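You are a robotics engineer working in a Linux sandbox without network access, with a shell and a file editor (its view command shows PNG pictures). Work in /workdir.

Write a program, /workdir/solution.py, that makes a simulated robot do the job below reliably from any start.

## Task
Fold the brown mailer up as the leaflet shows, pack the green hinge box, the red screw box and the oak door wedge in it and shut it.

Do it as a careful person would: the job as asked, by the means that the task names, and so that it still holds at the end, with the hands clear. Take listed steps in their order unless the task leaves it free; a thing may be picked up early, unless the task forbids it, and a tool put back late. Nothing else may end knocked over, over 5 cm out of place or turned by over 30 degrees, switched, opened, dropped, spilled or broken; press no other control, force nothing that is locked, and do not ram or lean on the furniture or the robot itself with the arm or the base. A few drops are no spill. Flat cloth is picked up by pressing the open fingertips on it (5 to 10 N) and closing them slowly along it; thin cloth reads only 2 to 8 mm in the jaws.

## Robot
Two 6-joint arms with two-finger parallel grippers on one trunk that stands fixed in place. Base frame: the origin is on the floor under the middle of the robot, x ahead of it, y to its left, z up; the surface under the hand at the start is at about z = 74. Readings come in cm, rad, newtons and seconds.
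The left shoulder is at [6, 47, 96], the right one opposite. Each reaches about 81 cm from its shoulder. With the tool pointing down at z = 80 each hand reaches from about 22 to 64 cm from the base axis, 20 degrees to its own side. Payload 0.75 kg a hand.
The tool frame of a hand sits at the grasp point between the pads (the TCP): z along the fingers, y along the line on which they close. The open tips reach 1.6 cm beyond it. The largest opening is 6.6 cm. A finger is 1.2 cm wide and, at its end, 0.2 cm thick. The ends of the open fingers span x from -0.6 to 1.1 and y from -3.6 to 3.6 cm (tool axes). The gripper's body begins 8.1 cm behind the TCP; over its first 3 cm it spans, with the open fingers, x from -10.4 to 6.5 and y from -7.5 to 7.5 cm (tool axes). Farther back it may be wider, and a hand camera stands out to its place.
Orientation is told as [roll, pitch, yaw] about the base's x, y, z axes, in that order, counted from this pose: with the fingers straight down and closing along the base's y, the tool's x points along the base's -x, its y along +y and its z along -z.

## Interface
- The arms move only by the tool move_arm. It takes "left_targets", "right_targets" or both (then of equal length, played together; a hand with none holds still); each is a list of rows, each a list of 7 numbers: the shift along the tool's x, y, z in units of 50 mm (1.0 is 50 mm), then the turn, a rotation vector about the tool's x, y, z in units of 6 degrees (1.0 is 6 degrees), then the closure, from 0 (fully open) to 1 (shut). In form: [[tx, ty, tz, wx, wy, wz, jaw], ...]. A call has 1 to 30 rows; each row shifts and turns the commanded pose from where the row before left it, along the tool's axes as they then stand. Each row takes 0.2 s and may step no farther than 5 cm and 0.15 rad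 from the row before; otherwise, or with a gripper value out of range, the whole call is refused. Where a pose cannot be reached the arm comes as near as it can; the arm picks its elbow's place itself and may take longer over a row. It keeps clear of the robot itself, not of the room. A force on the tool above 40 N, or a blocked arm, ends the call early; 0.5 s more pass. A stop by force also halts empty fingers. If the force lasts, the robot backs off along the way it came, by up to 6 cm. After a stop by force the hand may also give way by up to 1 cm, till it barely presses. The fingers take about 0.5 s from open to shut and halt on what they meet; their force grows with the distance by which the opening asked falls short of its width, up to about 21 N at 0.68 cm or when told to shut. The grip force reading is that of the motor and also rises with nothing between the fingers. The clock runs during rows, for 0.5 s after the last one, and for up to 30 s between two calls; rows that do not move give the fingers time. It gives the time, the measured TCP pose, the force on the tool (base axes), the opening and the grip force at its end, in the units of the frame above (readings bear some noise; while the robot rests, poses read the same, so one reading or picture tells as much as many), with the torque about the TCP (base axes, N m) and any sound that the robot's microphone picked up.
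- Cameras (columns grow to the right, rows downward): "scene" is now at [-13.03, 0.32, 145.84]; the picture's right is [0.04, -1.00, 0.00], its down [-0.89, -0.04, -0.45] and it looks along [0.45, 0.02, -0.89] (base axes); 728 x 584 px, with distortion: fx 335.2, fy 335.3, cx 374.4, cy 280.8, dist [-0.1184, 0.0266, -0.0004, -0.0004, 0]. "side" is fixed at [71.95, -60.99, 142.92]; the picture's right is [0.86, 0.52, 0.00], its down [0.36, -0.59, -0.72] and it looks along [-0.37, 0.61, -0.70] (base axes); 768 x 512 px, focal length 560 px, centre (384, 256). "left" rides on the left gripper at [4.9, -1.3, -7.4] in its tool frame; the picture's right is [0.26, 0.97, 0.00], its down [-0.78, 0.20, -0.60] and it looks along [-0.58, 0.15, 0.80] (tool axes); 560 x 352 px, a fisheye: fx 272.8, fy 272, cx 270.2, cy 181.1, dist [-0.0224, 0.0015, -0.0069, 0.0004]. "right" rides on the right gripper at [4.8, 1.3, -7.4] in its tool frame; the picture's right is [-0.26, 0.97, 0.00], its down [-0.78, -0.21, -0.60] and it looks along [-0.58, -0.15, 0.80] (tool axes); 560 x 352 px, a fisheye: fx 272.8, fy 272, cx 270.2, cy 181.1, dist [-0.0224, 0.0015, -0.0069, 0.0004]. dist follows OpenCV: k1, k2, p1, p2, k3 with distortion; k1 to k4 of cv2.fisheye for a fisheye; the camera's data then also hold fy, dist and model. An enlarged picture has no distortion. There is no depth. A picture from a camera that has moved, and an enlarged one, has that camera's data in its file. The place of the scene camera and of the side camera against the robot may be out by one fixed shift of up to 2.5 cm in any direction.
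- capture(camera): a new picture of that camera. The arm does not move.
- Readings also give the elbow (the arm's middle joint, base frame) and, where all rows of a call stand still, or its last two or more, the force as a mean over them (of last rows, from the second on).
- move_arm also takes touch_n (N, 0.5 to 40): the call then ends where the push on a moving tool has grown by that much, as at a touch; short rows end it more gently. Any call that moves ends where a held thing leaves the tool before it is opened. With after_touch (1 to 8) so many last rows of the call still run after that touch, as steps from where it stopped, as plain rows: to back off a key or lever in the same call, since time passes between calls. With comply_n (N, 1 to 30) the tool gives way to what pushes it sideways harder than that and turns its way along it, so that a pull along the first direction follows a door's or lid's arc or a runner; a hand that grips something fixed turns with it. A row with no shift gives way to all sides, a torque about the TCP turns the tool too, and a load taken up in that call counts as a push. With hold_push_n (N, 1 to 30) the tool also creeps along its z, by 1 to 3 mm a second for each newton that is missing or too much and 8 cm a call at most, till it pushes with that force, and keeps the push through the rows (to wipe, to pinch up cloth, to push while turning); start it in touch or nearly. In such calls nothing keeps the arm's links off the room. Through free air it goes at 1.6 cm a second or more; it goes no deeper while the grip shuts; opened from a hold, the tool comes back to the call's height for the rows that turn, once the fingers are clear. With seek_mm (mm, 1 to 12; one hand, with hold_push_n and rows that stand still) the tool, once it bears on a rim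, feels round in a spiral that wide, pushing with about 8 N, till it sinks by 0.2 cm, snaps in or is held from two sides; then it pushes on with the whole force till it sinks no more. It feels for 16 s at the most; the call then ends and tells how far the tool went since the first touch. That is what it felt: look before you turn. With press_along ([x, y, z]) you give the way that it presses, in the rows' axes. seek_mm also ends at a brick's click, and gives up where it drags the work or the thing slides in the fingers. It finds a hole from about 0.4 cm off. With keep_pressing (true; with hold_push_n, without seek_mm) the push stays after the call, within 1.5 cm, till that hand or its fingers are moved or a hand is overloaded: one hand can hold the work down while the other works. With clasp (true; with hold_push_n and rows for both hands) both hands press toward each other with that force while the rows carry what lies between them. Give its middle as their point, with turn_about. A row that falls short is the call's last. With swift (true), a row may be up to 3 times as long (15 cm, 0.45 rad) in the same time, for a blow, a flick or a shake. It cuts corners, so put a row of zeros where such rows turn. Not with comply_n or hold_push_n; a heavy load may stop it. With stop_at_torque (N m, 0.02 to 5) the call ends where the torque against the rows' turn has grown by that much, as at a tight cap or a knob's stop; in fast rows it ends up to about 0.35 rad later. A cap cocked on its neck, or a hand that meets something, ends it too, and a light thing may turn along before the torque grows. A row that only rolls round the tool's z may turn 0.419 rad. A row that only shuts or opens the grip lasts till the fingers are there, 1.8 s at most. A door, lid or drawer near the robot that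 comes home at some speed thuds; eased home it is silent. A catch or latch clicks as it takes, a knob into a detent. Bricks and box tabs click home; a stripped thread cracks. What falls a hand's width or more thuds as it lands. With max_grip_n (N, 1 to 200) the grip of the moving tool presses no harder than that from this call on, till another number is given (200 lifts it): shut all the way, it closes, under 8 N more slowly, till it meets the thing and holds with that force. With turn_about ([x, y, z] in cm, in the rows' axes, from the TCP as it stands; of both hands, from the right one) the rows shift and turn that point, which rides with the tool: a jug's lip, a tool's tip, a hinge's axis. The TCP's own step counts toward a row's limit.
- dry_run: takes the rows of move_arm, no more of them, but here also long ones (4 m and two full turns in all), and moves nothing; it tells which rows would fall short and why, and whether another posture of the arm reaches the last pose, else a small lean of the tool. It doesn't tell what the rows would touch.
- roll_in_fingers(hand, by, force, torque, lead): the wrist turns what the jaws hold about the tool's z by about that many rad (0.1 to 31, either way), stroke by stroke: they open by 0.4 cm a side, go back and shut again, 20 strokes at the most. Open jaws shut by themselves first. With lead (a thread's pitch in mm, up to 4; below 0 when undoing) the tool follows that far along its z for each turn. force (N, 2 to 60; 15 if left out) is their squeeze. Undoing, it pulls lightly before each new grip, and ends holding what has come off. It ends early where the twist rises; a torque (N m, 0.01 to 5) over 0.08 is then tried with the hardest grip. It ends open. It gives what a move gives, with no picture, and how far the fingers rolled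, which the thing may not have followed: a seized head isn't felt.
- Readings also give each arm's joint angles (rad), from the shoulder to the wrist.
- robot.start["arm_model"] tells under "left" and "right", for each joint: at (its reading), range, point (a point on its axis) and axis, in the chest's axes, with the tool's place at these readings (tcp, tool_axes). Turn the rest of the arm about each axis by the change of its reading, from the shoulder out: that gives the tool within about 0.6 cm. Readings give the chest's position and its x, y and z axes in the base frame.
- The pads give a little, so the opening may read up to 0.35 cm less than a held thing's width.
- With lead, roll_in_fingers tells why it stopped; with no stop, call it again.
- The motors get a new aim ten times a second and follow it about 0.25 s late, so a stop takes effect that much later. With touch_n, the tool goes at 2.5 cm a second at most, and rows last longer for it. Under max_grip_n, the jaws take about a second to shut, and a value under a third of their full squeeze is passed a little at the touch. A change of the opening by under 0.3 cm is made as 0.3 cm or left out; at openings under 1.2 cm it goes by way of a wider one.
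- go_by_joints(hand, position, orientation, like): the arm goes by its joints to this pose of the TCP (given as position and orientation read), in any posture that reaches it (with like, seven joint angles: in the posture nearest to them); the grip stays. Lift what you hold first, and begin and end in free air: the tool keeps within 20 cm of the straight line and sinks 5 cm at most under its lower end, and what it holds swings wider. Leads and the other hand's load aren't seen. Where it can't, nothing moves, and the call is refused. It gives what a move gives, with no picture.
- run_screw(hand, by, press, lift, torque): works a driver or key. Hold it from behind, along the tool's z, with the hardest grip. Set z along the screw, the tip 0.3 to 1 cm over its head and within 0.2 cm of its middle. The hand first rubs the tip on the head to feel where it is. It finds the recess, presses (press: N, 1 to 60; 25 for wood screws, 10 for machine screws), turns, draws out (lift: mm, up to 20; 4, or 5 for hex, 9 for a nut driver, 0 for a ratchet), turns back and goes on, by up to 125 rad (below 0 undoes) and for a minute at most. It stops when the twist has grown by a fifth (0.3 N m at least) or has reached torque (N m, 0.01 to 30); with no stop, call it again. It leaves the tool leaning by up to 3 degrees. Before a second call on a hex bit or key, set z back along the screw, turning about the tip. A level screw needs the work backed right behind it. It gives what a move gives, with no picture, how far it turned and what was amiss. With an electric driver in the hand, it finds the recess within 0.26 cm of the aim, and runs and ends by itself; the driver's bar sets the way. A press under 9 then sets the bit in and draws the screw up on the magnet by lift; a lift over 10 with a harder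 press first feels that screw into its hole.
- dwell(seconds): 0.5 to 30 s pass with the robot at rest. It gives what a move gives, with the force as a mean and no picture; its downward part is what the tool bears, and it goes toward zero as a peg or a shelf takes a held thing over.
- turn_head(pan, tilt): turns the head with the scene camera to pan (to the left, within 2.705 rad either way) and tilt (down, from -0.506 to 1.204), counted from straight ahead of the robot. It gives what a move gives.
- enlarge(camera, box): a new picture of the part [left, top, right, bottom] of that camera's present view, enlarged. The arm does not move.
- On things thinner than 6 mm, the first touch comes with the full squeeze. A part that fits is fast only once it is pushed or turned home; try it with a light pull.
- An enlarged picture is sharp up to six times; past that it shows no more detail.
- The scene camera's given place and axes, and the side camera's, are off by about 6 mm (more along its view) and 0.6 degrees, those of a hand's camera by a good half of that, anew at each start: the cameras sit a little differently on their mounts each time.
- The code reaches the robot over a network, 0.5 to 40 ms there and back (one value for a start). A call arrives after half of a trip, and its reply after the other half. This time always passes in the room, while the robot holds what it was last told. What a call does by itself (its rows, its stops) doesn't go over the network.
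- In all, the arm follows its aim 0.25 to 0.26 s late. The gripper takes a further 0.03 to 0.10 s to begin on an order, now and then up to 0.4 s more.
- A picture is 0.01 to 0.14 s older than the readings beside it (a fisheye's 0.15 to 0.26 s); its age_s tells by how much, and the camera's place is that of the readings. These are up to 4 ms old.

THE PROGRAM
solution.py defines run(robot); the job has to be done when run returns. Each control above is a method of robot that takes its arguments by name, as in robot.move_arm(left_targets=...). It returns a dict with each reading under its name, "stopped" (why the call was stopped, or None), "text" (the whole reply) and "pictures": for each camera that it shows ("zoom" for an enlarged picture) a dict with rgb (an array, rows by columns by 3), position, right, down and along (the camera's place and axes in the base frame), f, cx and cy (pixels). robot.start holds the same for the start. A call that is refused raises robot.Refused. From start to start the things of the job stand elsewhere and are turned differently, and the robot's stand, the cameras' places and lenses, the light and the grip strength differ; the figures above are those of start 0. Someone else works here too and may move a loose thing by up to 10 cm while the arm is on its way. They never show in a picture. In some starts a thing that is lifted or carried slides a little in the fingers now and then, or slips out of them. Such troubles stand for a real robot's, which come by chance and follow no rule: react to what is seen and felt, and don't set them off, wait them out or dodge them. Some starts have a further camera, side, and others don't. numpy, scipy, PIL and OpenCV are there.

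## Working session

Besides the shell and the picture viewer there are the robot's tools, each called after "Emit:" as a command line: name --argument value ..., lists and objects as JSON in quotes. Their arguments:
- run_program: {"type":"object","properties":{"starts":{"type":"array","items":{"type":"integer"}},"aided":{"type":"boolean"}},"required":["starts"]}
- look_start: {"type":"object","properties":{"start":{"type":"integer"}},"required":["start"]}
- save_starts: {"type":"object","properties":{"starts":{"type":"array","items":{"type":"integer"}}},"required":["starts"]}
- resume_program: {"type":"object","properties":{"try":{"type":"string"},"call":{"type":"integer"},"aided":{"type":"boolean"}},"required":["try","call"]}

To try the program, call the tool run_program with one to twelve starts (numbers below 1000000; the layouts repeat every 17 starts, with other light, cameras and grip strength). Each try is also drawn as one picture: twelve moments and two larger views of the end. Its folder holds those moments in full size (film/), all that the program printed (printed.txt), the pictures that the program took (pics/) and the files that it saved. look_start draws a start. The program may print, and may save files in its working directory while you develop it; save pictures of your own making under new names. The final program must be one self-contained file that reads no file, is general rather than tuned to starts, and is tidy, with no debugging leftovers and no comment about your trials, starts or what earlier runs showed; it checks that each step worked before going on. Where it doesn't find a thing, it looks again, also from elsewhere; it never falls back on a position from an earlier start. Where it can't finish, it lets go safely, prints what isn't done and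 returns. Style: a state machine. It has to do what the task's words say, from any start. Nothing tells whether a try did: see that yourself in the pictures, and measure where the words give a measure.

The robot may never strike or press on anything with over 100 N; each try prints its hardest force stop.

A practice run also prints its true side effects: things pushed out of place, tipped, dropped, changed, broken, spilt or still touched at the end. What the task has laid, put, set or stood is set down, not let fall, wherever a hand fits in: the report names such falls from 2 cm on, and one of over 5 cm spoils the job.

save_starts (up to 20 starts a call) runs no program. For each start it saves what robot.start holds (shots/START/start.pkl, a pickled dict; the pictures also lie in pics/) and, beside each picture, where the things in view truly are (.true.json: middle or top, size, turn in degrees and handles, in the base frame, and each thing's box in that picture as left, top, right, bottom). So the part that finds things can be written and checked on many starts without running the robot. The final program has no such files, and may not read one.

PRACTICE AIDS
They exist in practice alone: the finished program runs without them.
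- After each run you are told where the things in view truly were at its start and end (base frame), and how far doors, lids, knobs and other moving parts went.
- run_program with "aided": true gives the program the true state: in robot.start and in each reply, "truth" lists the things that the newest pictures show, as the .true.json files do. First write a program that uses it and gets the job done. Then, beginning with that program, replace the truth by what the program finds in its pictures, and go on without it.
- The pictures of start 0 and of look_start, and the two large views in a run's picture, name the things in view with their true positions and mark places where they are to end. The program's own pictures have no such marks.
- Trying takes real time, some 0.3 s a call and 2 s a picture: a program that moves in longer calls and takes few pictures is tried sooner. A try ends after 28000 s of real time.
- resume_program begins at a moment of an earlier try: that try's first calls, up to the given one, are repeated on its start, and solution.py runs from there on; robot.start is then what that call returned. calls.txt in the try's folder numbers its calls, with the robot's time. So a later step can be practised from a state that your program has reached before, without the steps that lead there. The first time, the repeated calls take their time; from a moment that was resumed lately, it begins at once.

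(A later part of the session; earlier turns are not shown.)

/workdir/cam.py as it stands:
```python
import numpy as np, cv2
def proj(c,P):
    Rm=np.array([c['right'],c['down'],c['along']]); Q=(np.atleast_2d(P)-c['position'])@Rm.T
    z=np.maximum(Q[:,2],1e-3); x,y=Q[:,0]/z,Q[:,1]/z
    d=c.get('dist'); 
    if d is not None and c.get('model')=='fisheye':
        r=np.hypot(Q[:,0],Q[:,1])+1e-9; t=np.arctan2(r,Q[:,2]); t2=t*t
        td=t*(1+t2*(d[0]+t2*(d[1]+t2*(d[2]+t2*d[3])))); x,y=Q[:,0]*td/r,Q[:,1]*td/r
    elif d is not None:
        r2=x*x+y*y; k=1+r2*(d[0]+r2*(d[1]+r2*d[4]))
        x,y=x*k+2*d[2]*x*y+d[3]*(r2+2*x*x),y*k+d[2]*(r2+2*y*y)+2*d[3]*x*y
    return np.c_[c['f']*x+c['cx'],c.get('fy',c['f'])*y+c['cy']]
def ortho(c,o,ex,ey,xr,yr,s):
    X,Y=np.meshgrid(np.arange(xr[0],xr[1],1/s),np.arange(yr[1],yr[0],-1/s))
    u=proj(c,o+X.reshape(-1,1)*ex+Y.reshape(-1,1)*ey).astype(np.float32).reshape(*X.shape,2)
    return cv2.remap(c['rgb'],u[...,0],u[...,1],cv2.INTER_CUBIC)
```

```bash
cd /workdir; cat src/p3_room.py harness.py srch.py
```

```text
# --------------------------------------------------------------------------
# Keeping clear
# --------------------------------------------------------------------------

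DECK_X, DECK_Z = 17.5, 83.0   # front edge and top of the robot's own deck
LEAFLET_LEAN = 30
MARGIN = 1.8


def block(xs, ys, zs):
    """Points all through a box, no more than about 2.5 cm apart."""
    grids = np.meshgrid(*(np.linspace(a, b, int((b - a) / 2.6) + 2) for a, b in (xs, ys, zs)))
    return np.stack(grids, -1).reshape(-1, 3)


def finger_points():
    back = np.linspace(0, 8.6, 6)
    spans = np.interp(back, [0, 6.8, 8.6], [-0.5, -2.7, -2]), np.interp(back, [0, 5.1, 6.6, 8.6], [0.6, 1.6, 2.8, 1.8])
    faces = np.interp(back, [0, 8.1], [0, 0.65]), np.interp(back, [0, 5, 7.1], [0.15, 2.3, 2.55])
    return np.vstack([np.c_[x, y, TIP - back] for x in spans for y in faces])


FINGER = finger_points()
GRIPPER = {hand: np.vstack([block((-1.8, 1.8), (-7.5, 7.5), (-9.8, -7)),
                            block((3.8, 6.1), (1.3 * s - 1.2, 1.3 * s + 1.2), (-8.7, -6.7)),
                            block((-10.4, -6), (-2.1, 2.1), (-13.7, -9.2)),
                            block((-6, -3.5), (-1.2, 1.2), (-13, -10.5)),
                            block((-2.5, 2.5), (-2.5, 2.5), (-22, -11))]) for hand, s in SIGN.items()}
FOREARM = block((-1.2, 1.2), (-1.2, 1.2), (-1.2, 1.2)) * 2


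def arm_points(arm, q, gap):
    """Points on the fingers, the gripper and the forearm."""
    p, R, _, joints = arm.chain(q)
    finger = FINGER + [0, gap / 2, 0]
    tool = np.vstack([finger, finger * [1, -1, 1], GRIPPER[arm.name]]) @ R.T + p
    return np.vstack([tool, *(FOREARM + spot for spot in np.linspace(joints[2], joints[4], 8))]) + arm.shift


def panel_distance(points, outline):
    """The least distance of points from a panel, both as in the flat blank."""
    low, high = outline.min(0) - 3, outline.max(0) + 3
    points = points[((points > low) & (points < high)).all(1)]
    polygon = outline[:, :2].astype(np.float32)
    return min((np.hypot(min(0, cv2.pointPolygonTest(polygon, (x, y), True)), z - CARD / 2)
                for x, y, z in points.tolist()), default=3)


class Room:
    """What the arms have to keep clear of, and ways round it."""

    def __init__(self, body):
        self.body = body
        self.mailer = None
        self.leaflet_x = 60.0
        self.floor = TABLE_Z + 1.0

    def clearance(self, points, panels, other):
        ahead, above = points[:, 0] - DECK_X, points[:, 2] - DECK_Z
        gaps = [np.where((ahead > 0) & (above > 0), np.hypot(ahead, above), np.maximum(ahead, above)).min(),
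                points[:, 2].min() - self.floor,
                ((self.leaflet_x - points[:, 0]) * cos(LEAFLET_LEAN) + (points[:, 2] - TABLE_Z) * sin(LEAFLET_LEAN)).min(),
                other.query(points, distance_upper_bound=6)[0].min() - 1]
        gaps += [panel_distance((points - shift) @ turn, outline) for turn, shift, outline in panels]
        return np.minimum(gaps, MARGIN)

    def route(self, hand, goal, other_posture):
        """Postures that lead a hand to a way point through free air, or None."""
        arm, other = self.body.arms[hand], self.body.arms[OTHER[hand]]
        other = cKDTree(arm_points(other, other_posture, other.gap))
        panels = [(turn, shift, PANELS[name].outline) for name, (turn, shift) in self.mailer.frames().items()
                  if turn[2, 2] < 0.99 or abs(shift[2] - TABLE_Z) > 0.5] if self.mailer else []
        gap = max(arm.gap, goal.gap)

        def room_at(q):
            return self.clearance(arm_points(arm, q, gap), panels, other)

        nodes = [arm.q, arm.posture(goal), arm.posture(parked(hand))]
        if nodes[1] is None:
            raise Trouble(f"the {hand} arm has no posture for the next step")
        outward = vec(0, -SIGN[hand], 0)
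        for q in nodes[:2]:
            p, R = arm.pose(q)
            for shift in (-7 * R[:, 2], vec(0, 0, 7), vec(0, 0, 7) + 8 * outward, vec(0, 0, 4) + 16 * outward,
                          vec(-4, 0, 14), vec(-4, 0, 14) + 14 * outward):
                nodes.append(arm.solve(Way(p + shift, R, gap, NO_PUSH), q))
        nodes = [q for q in nodes if q is not None]
        rooms = [room_at(q) for q in nodes]
        tips = [arm.pose(q)[0] for q in nodes]

        def length(i, j):
            return np.linalg.norm(tips[i] - tips[j]) + 14 * np.abs(nodes[i] - nodes[j]).max()

        def free(i, j):
            least = np.minimum(rooms[i] if i < 2 else MARGIN, rooms[j] if j < 2 else MARGIN)
            least = least - np.clip(least / 4, 0.02, 0.3)
            return all((room_at(q) >= least).all()
                       for q in np.linspace(nodes[j], nodes[i], int(length(i, j) / 2) + 2)[:-1])

        queue, reached = [(0, [0])], set()
        while queue:
            cost, path = heapq.heappop(queue)
            if path[-1] in reached or len(path) > 1 and not free(*path[-2:]):
                continue
            if path[-1] == 1:
                return [nodes[k] for k in path[1:]]
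            reached.add(path[-1])
            for k in set(range(len(nodes))) - reached:
                heapq.heappush(queue, (cost + length(path[-1], k) + 3, path + [k]))
        return None

    def travel(self, goals):
        """Bring hands to way points through free air: together where that is safe, else in turn."""
        arms = self.body.arms
        for order in (list(goals), list(goals)[::-1]):
            postures, routes = {hand: arms[hand].q for hand in HANDS}, {}
            for hand in order:
                routes[hand] = self.route(hand, goals[hand], postures[OTHER[hand]])
                if routes[hand] is None:
                    break
                postures[hand] = routes[hand][-1]
            else:
                paths = {hand: arms[hand].swing(routes[hand], goals[hand].gap) for hand in order}
                for turn in [order] if self.apart(paths) else [[hand] for hand in order]:
                    self.body.play({hand: paths[hand] for hand in turn})
                return
        raise Trouble(f"no free way for the {' and '.join(goals)} hand")

    def apart(self, paths):
        """Whether two paths can be played at the same time."""
        for k in range(max(map(len, paths.values())) if len(paths) > 1 else 0):
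            left, right = (arm_points(self.body.arms[hand], *paths[hand][min(k, len(paths[hand]) - 1)][:2])
                           for hand in HANDS)
            if cKDTree(left).query(right)[0].min() < 3:
                return False
        return True


def parked(hand, gap=FULL_GAP):
    return Way(vec(33, -36 * SIGN[hand], 93), aim(0, 90), gap, NO_PUSH)
"""Development harness: loads src/p*.py into one namespace, counts calls, checkpoints, dry runs."""
import glob,pickle,sys,types,os,copy
import numpy as np
S=types.ModuleType('S'); sys.modules['S']=S
for f in sorted(glob.glob('/workdir/src/p*.py')): exec(compile(open(f).read(),f,'exec'),S.__dict__)
globals().update({k:v for k,v in S.__dict__.items() if not k.startswith('__')})
np.set_printoptions(precision=2,suppress=True,linewidth=200)
OFF6={'left':np.radians([1.52,1.15,-1.28,-4.35,0.06,1.9]),'right':np.radians([0.51,-1.16,1.42,0.95,-3.31,1.96])}
SH={'left ':'l','right ':'r','outer wall':'O','inner wall':'I','wall top':'T','front ear':'FE','back ear':'BE','lid wing':'W','front wall':'F','back wall':'B','tuck flap':'TK'}
def short(n):
    for a,c in SH.items(): n=n.replace(a,c)
    return n
class Spy:
    """Wraps the robot: counts calls, keeps the truth."""
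    def __init__(s,robot,n=0):
        s.r=robot; s.start=robot.start; s.n=n; s.truth={}; s.Refused=getattr(robot,'Refused',Exception); s.log=[]; s.upd(robot.start)
    def upd(s,r):
        s.last=r
        if 't' in r: s.t=r['t']
        for t in r.get('truth') or []: s.truth[t['name'].replace('brown mailer ','')]=t
        s.seen={t['name'].replace('brown mailer ','') for t in r.get('truth') or []}
    def __getattr__(s,k):
        f=getattr(s.r,k)
        def g(**kw):
            r=f(**kw); s.n+=1; s.upd(r)
            for key in r:
                if 'sound' in key or 'hear' in key or 'reach' in key: print('   *',s.n,key,r[key])
            if 0 and any(w in r.get('text','').lower() for w in ('click','sound','thud','heard')): print('   * TEXT',[l for l in r['text'].split('\n') if any(w in l.lower() for w in ('click','sound','thud','heard'))])
            if r.get('stopped'): print('   *',s.n,r['stopped'][:90])
            return r
        return g
    def mailer(s):
        m=s.truth['brown mailer']; b=s.truth.get('back wall')
        yaw=m['yaw']
        ax=[t['axis'] for k,t in s.truth.items() if k in s.seen and k in('back wall','lid','tuck flap')]
        if ax: yaw=np.degrees(np.arctan2(ax[0][1],ax[0][0]))
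        return Mailer(m['centre'][0],m['centre'][1],yaw,{k:t['now'] for k,t in s.truth.items() if 'now' in t})
    def ang(s):
        a=' '.join(f"{short(k)}{'=' if k in s.seen else '~'}{t['now']:.0f}" for k,t in sorted(s.truth.items(),key=lambda x:short(x[0])) if 'now' in t and abs(t['now'])>1.5 and not (abs(t['now']-90)<1.5 and short(k)[0] in 'lr' and short(k)[1:]!='W' and 'lid'!=k))
        m=s.truth.get('brown mailer')
        return a+(f" |{m['centre']} {m['yaw']:.0f} t{m['tilt']}" if m else '')
# ---- clearance model
def boxpts(x,y,z,n=3):
    return np.array([(a,b,c) for a in np.linspace(*x,n) for b in np.linspace(*y,n if y[1]-y[0]<8 else 9) for c in np.linspace(*z,n)])
def grip_pts(hand,gap):
    out={}; f=[]
    zs=np.linspace(1.6,-7,13)
    for z in zs:
        xl=np.interp(-z,[-1.6,5.2,7],[-0.5,-2.7,-2]); xh=np.interp(-z,[-1.6,3.5,5,7],[0.5,1.55,2.75,1.8])
        yo=np.interp(-z,[-1.6,3.4,5.5],[0.15,2.3,2.55]); yi=np.interp(-z,[-1.6,6.5],[0,0.65])
        f+=[(x,s*(y+gap/2),z) for x in (xl,xh) for y in (yi,yo) for s in (1,-1)]
    f=np.array(f); out['tip']=f[f[:,2]>0]; out['finger']=f[f[:,2]<=0]
    out['rail']=boxpts((-1.8,1.8),(-7.5,7.5),(-9.8,-7))
    s=SIGN[hand]; out['cube']=boxpts((3.8,6.1),(1.3*s-1.2,1.3*s+1.2),(-8.7,-6.7))
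    out['d405']=np.vstack([boxpts((-10.4,-6),(-2.1,2.1),(-13.7,-9.2)),boxpts((-6,-2),(-1.5,1.5),(-13,-10.5))])
    out['motor']=np.vstack([boxpts((-2.2,2.2),(-3,3),(-15,-9.8)),boxpts((-2.5,2.5),(-2.8,2.8),(-22,-15))])
    return out
def arm_pts(arm,q,gap):
    p,R,Jm,P=arm.chain(q); out={k:v@R.T+p for k,v in grip_pts(arm.name,gap).items()}
    ring=boxpts((-2.2,2.2),(-2.2,2.2),(-2.2,2.2),2)
    out['forearm']=np.vstack([ring+P[2]+(P[4]-P[2])*t for t in np.linspace(0,1,10)])
    return out
def poly_dist(P,turn,shift,outline):
    L=(P-shift)@turn; c=outline[:,:2].astype(np.float32)
    a=c[None]; b=np.roll(c,-1,0)[None]; x=L[:,None,:2]; d=b-a
    t=np.clip(((x-a)*d).sum(2)/(d*d).sum(2),0,1); e=np.linalg.norm(x-a-t[...,None]*d,axis=2).min(1)
    cr=((a[...,1]>x[...,1])!=(b[...,1]>x[...,1]))&(x[...,0]<d[...,0]*(x[...,1]-a[...,1])/(d[...,1]+1e-12)+a[...,0])
    e[cr.sum(1)%2==1]=0
    return np.hypot(e,L[:,2]-0.15)-0.15
def clear(arms,qs,gaps,M=None,foot=62,ignore=()):
    from scipy.spatial import cKDTree
    res={}; pts={h:arm_pts(arms[h],qs[h],gaps[h]) for h in qs}
    for h in pts:
        for k,P in pts[h].items():
            n=h[0]+'.'+k
            if k not in('tip','finger'): res[n,'table']=P[:,2].min()-74
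            dx,dz=P[:,0]-17.5,P[:,2]-83
            res[n,'deck']=np.where((dx>0)&(dz>0),np.hypot(dx,dz),np.maximum(dx,dz)).min()
            res[n,'leaflet']=np.maximum((foot-P[:,0])*cos(30)+(P[:,2]-74)*sin(30),P[:,1]-14).min()
            if M is not None:
                for name,(t,s) in M.frames().items():
                    if k in('tip',) or any(i in name for i in ignore): continue
                    if abs(t[2,2])>0.999 and abs(s[2]-74)<0.05: continue
                    res[n,short(name)]=poly_dist(P,t,s,PANELS[name].outline).min()
    if len(pts)==2:
        T=cKDTree(np.vstack(list(pts['right'].values())))
        for k,P in pts['left'].items(): res['l.'+k,'right arm']=T.query(P)[0].min()-0.5
    return res
def report(res,lim=1.2):
    return ' '.join(f'{a}/{b}={v:.1f}' for (a,b),v in sorted(res.items(),key=lambda x:x[1]) if v<lim)
def start_of(n): return pickle.load(open(f'/workdir/shots/{n}/start.pkl','rb'))
def arms_of(n=6): s=start_of(n); return {h:Arm(h,s) for h in HANDS}
def probe(M,ways,lim=1.2,foot=62,ignore=(),arms=arms_of(),tag=''):
    qs={h:arms[h].posture(w) for h,w in ways.items()}
    if any(q is None for q in qs.values()): print(tag,'NO POSTURE',qs); return
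    print(tag,*[f'{h[0]}{q}' for h,q in qs.items()],report(clear(arms,qs,{h:w.gap for h,w in ways.items()},M,foot,ignore),lim))
# ---- experiments
from cam import proj as _proj
class Exp:
    """Scratch experiment context with checkpoints."""
    def __init__(s,robot,ck=None,sn=6):
        s.sn=sn
        if ck is None:
            s.spy=Spy(robot); s.b=Body(s.spy)
            for h in HANDS: s.b.arms[h].__dict__.update(pickle.load(open('/workdir/cal6.pkl','rb'))[h]); s.b.arms[h].restart()
        else:
            d=pickle.load(open(glob.glob(f'/workdir/runs/{ck[0]:03d}_*/ck_{ck[1]}.pkl')[0],'rb'))
            s.spy=Spy(robot,d['n']); s.spy.truth={**d['truth'],**s.spy.truth}; s.b=Body.__new__(Body); s.b.robot=s.spy; s.b.arms=d['arms']
            s.spy.t=d['t']
            for a in s.b.arms.values(): a.__dict__.setdefault('give',a.chain(a.q)[2][:3].T@a.push/100/JOINT_STIFFNESS)
            assert abs(robot.start.get('t',d['t'])-d['t'])<0.3,(robot.start['t'],d['t'],d['n'])
        s.cams=start_of(sn)['pictures']
    def ck(s,name):
        pickle.dump(dict(n=s.spy.n,t=s.spy.t,truth=s.spy.truth,arms=s.b.arms),open(f'ck_{name}.pkl','wb')); print('CK',name,s.spy.n)
    def view(s,cam,at,half=100):
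        c=s.cams[cam]; u=_proj(c,np.array(at,float))[0]; H,W=c['rgb'].shape[:2]; hy=half*H/W
        u=np.clip(u,[half,hy],[W-half,H-hy]); s.b.picture(cam,[u[0]-half,u[1]-hy,u[0]+half,u[1]+hy])
    def look(s,cam='scene'):
        s.b.picture(cam); return s.spy.mailer()
    def rep(s,tag,M=None,h=None,finger=None):
        x=''
        if h: a=s.b.arms[h]; x=f'{M.tip(a,finger)} F{a.force@M.axes} w{a.width:.1f}'
        print(tag,x,s.spy.ang())
    def park(s,*hands):
        s.b.swing({h:[Way(vec(33,-SIGN[h]*36,93),aim(0,90),FULL_GAP,NO_PUSH)] for h in hands or HANDS})

    def land(s,M,spots):
        """spots: hand -> (tip, axes, gap, finger). Returns the stall heights."""
        b=s.b; z={}
        def way(h,dz): t,A,g,f=spots[h]; return M.way(h,vec(*t)+[0,0,dz],A,g,f)
        b.move({h:[way(h,1.2)] for h in spots},step=1.5)
        for d in (0.1,0.5,0.9,1.3):
            todo=[h for h in spots if h not in z]
            if not todo: break
            b.move({h:[way(h,-d)] for h in todo},step=0.5)
            for h in todo:
                got=M.tip(b.arms[h],spots[h][3])[2]
                if got-(spots[h][0][2]-d)>0.35: z[h]=got; print('  land',h,spots[h][0],'err %.2f'%(got-spots[h][0][2]),'d',d,'F',b.arms[h].force)
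        return z
    def hold(s,M,h,tip,A,gap,F=12):
        z=s.land(M,{h:(tip,A,gap,None)})[h]
        s.b.move({h:[M.way(h,(tip[0],tip[1],z),A,gap,push=(0,0,-F))]})

    def drag(s,M,G,F=7,tip=(9,2,0.3)):
        b=s.b; A=aim(180,80); up=vec(0,0,6); tip=vec(*tip)
        b.swing({h:[M.way(h,tip+up,A)] for h in HANDS})
        z=s.land(M,{h:(tip,A,0,None) for h in HANDS})
        b.move({h:[M.way(h,(*tip[:2],z[h]),A,push=(0,0,-F))] for h in HANDS})
        b.move({h:[G.way(h,(*tip[:2],z[h]),A,push=(0,0,-F))] for h in HANDS},step=1,turn_step=0.05)
        b.move({h:[G.way(h,tip+up,A)] for h in HANDS})
    def flip(s,h,M,spot,hold,lift):
        pass
def table(rows,step=5):
    rows=np.array(rows,float); ts=np.r_[np.arange(rows[0,0],rows[-1,0],step),rows[-1,0]]
    return np.array([np.interp(ts,rows[:,0],c) for c in rows.T]).T
_play=Body.play
def _checked(s,paths,**kw):
    n=max(len(p) for p in paths.values()); worst={}
    for k in sorted(set(range(0,n,2))|{n-1}):
        qs={h:paths[h][min(k,len(paths[h])-1)][0] if h in paths else s.arms[h].q for h in HANDS}
        gs={h:paths[h][min(k,len(paths[h])-1)][1] if h in paths else s.arms[h].gap for h in HANDS}
        for key,v in clear(s.arms,qs,gs,None,FOOT[0]).items(): worst[key]=min(worst.get(key,9),v)
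    r=report(worst,0.5)
    if r: print('   ! call',getattr(s.robot,'n',0)+1,r)
    return _play(s,paths,**kw)
FOOT=[62]
Body.play=_checked
def _go(s,goals):
    import time; t=time.process_time()
    room=Room(s.b); room.mailer=s.spy.mailer(); room.leaflet_x=FOOT[0]; room.travel(goals)
    t=time.process_time()-t
    if t>3: print('   travel cpu %.1f'%t)
Exp.go=_go
Exp.park=lambda s,*hands: s.go({h:parked(h) for h in hands or HANDS})
def _mailer(s):
    m=s.truth['brown mailer']; yaw=m['yaw']
    ys=[np.degrees(np.arctan2(t['axis'][1],t['axis'][0])) for k,t in s.truth.items() if k in s.seen and k in('back wall','lid','tuck flap')]
    pv={k:np.array(t['pivot']) for k,t in s.truth.items() if k in s.seen and k.endswith('outer wall')}
    if len(pv)==2: d=pv['right outer wall']-pv['left outer wall']; ys.append(np.degrees(np.arctan2(d[1],d[0])))
    yaw+=np.clip(np.mean([wrap(y-yaw) for y in ys]+[0]),-0.5,0.5)
    return Mailer(m['centre'][0],m['centre'][1],yaw,{k:t['now'] for k,t in s.truth.items() if 'now' in t})
Spy.mailer=_mailer
from harness import *
ARMS=arms_of()
def score(M,ways,ignore=(),skip=(),foot=62):
    qs={h:ARMS[h].posture(w) for h,w in ways.items()}
    if any(q is None for q in qs.values()): return -9,'no posture'
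    res=clear(ARMS,qs,{h:w.gap for h,w in ways.items()},M,foot,ignore)
    res={k:v for k,v in res.items() if not any(s in f'{k[0]}/{k[1]}' for s in skip)}
    for h,q in qs.items():
        res[h[0]+'.q4','']=(q[4]-0.3)*6; res[h[0]+'.q3','']=(2.95-abs(q[3]))*4; res[h[0]+'.q5','']=(2.95-abs(q[5]))*4; res[h[0]+'.q2','']=(q[2]-0.55)*4
    return min(res.values()),report(res,1.5)
def search(f,grid,n=6,tag=''):
    import itertools
    out=sorted(((*f(*g),g) for g in itertools.product(*grid)),key=lambda x:-x[0])
    print(tag)
    for s,r,g in out[:n]: print('  ',g,'%.1f'%s,r)
```

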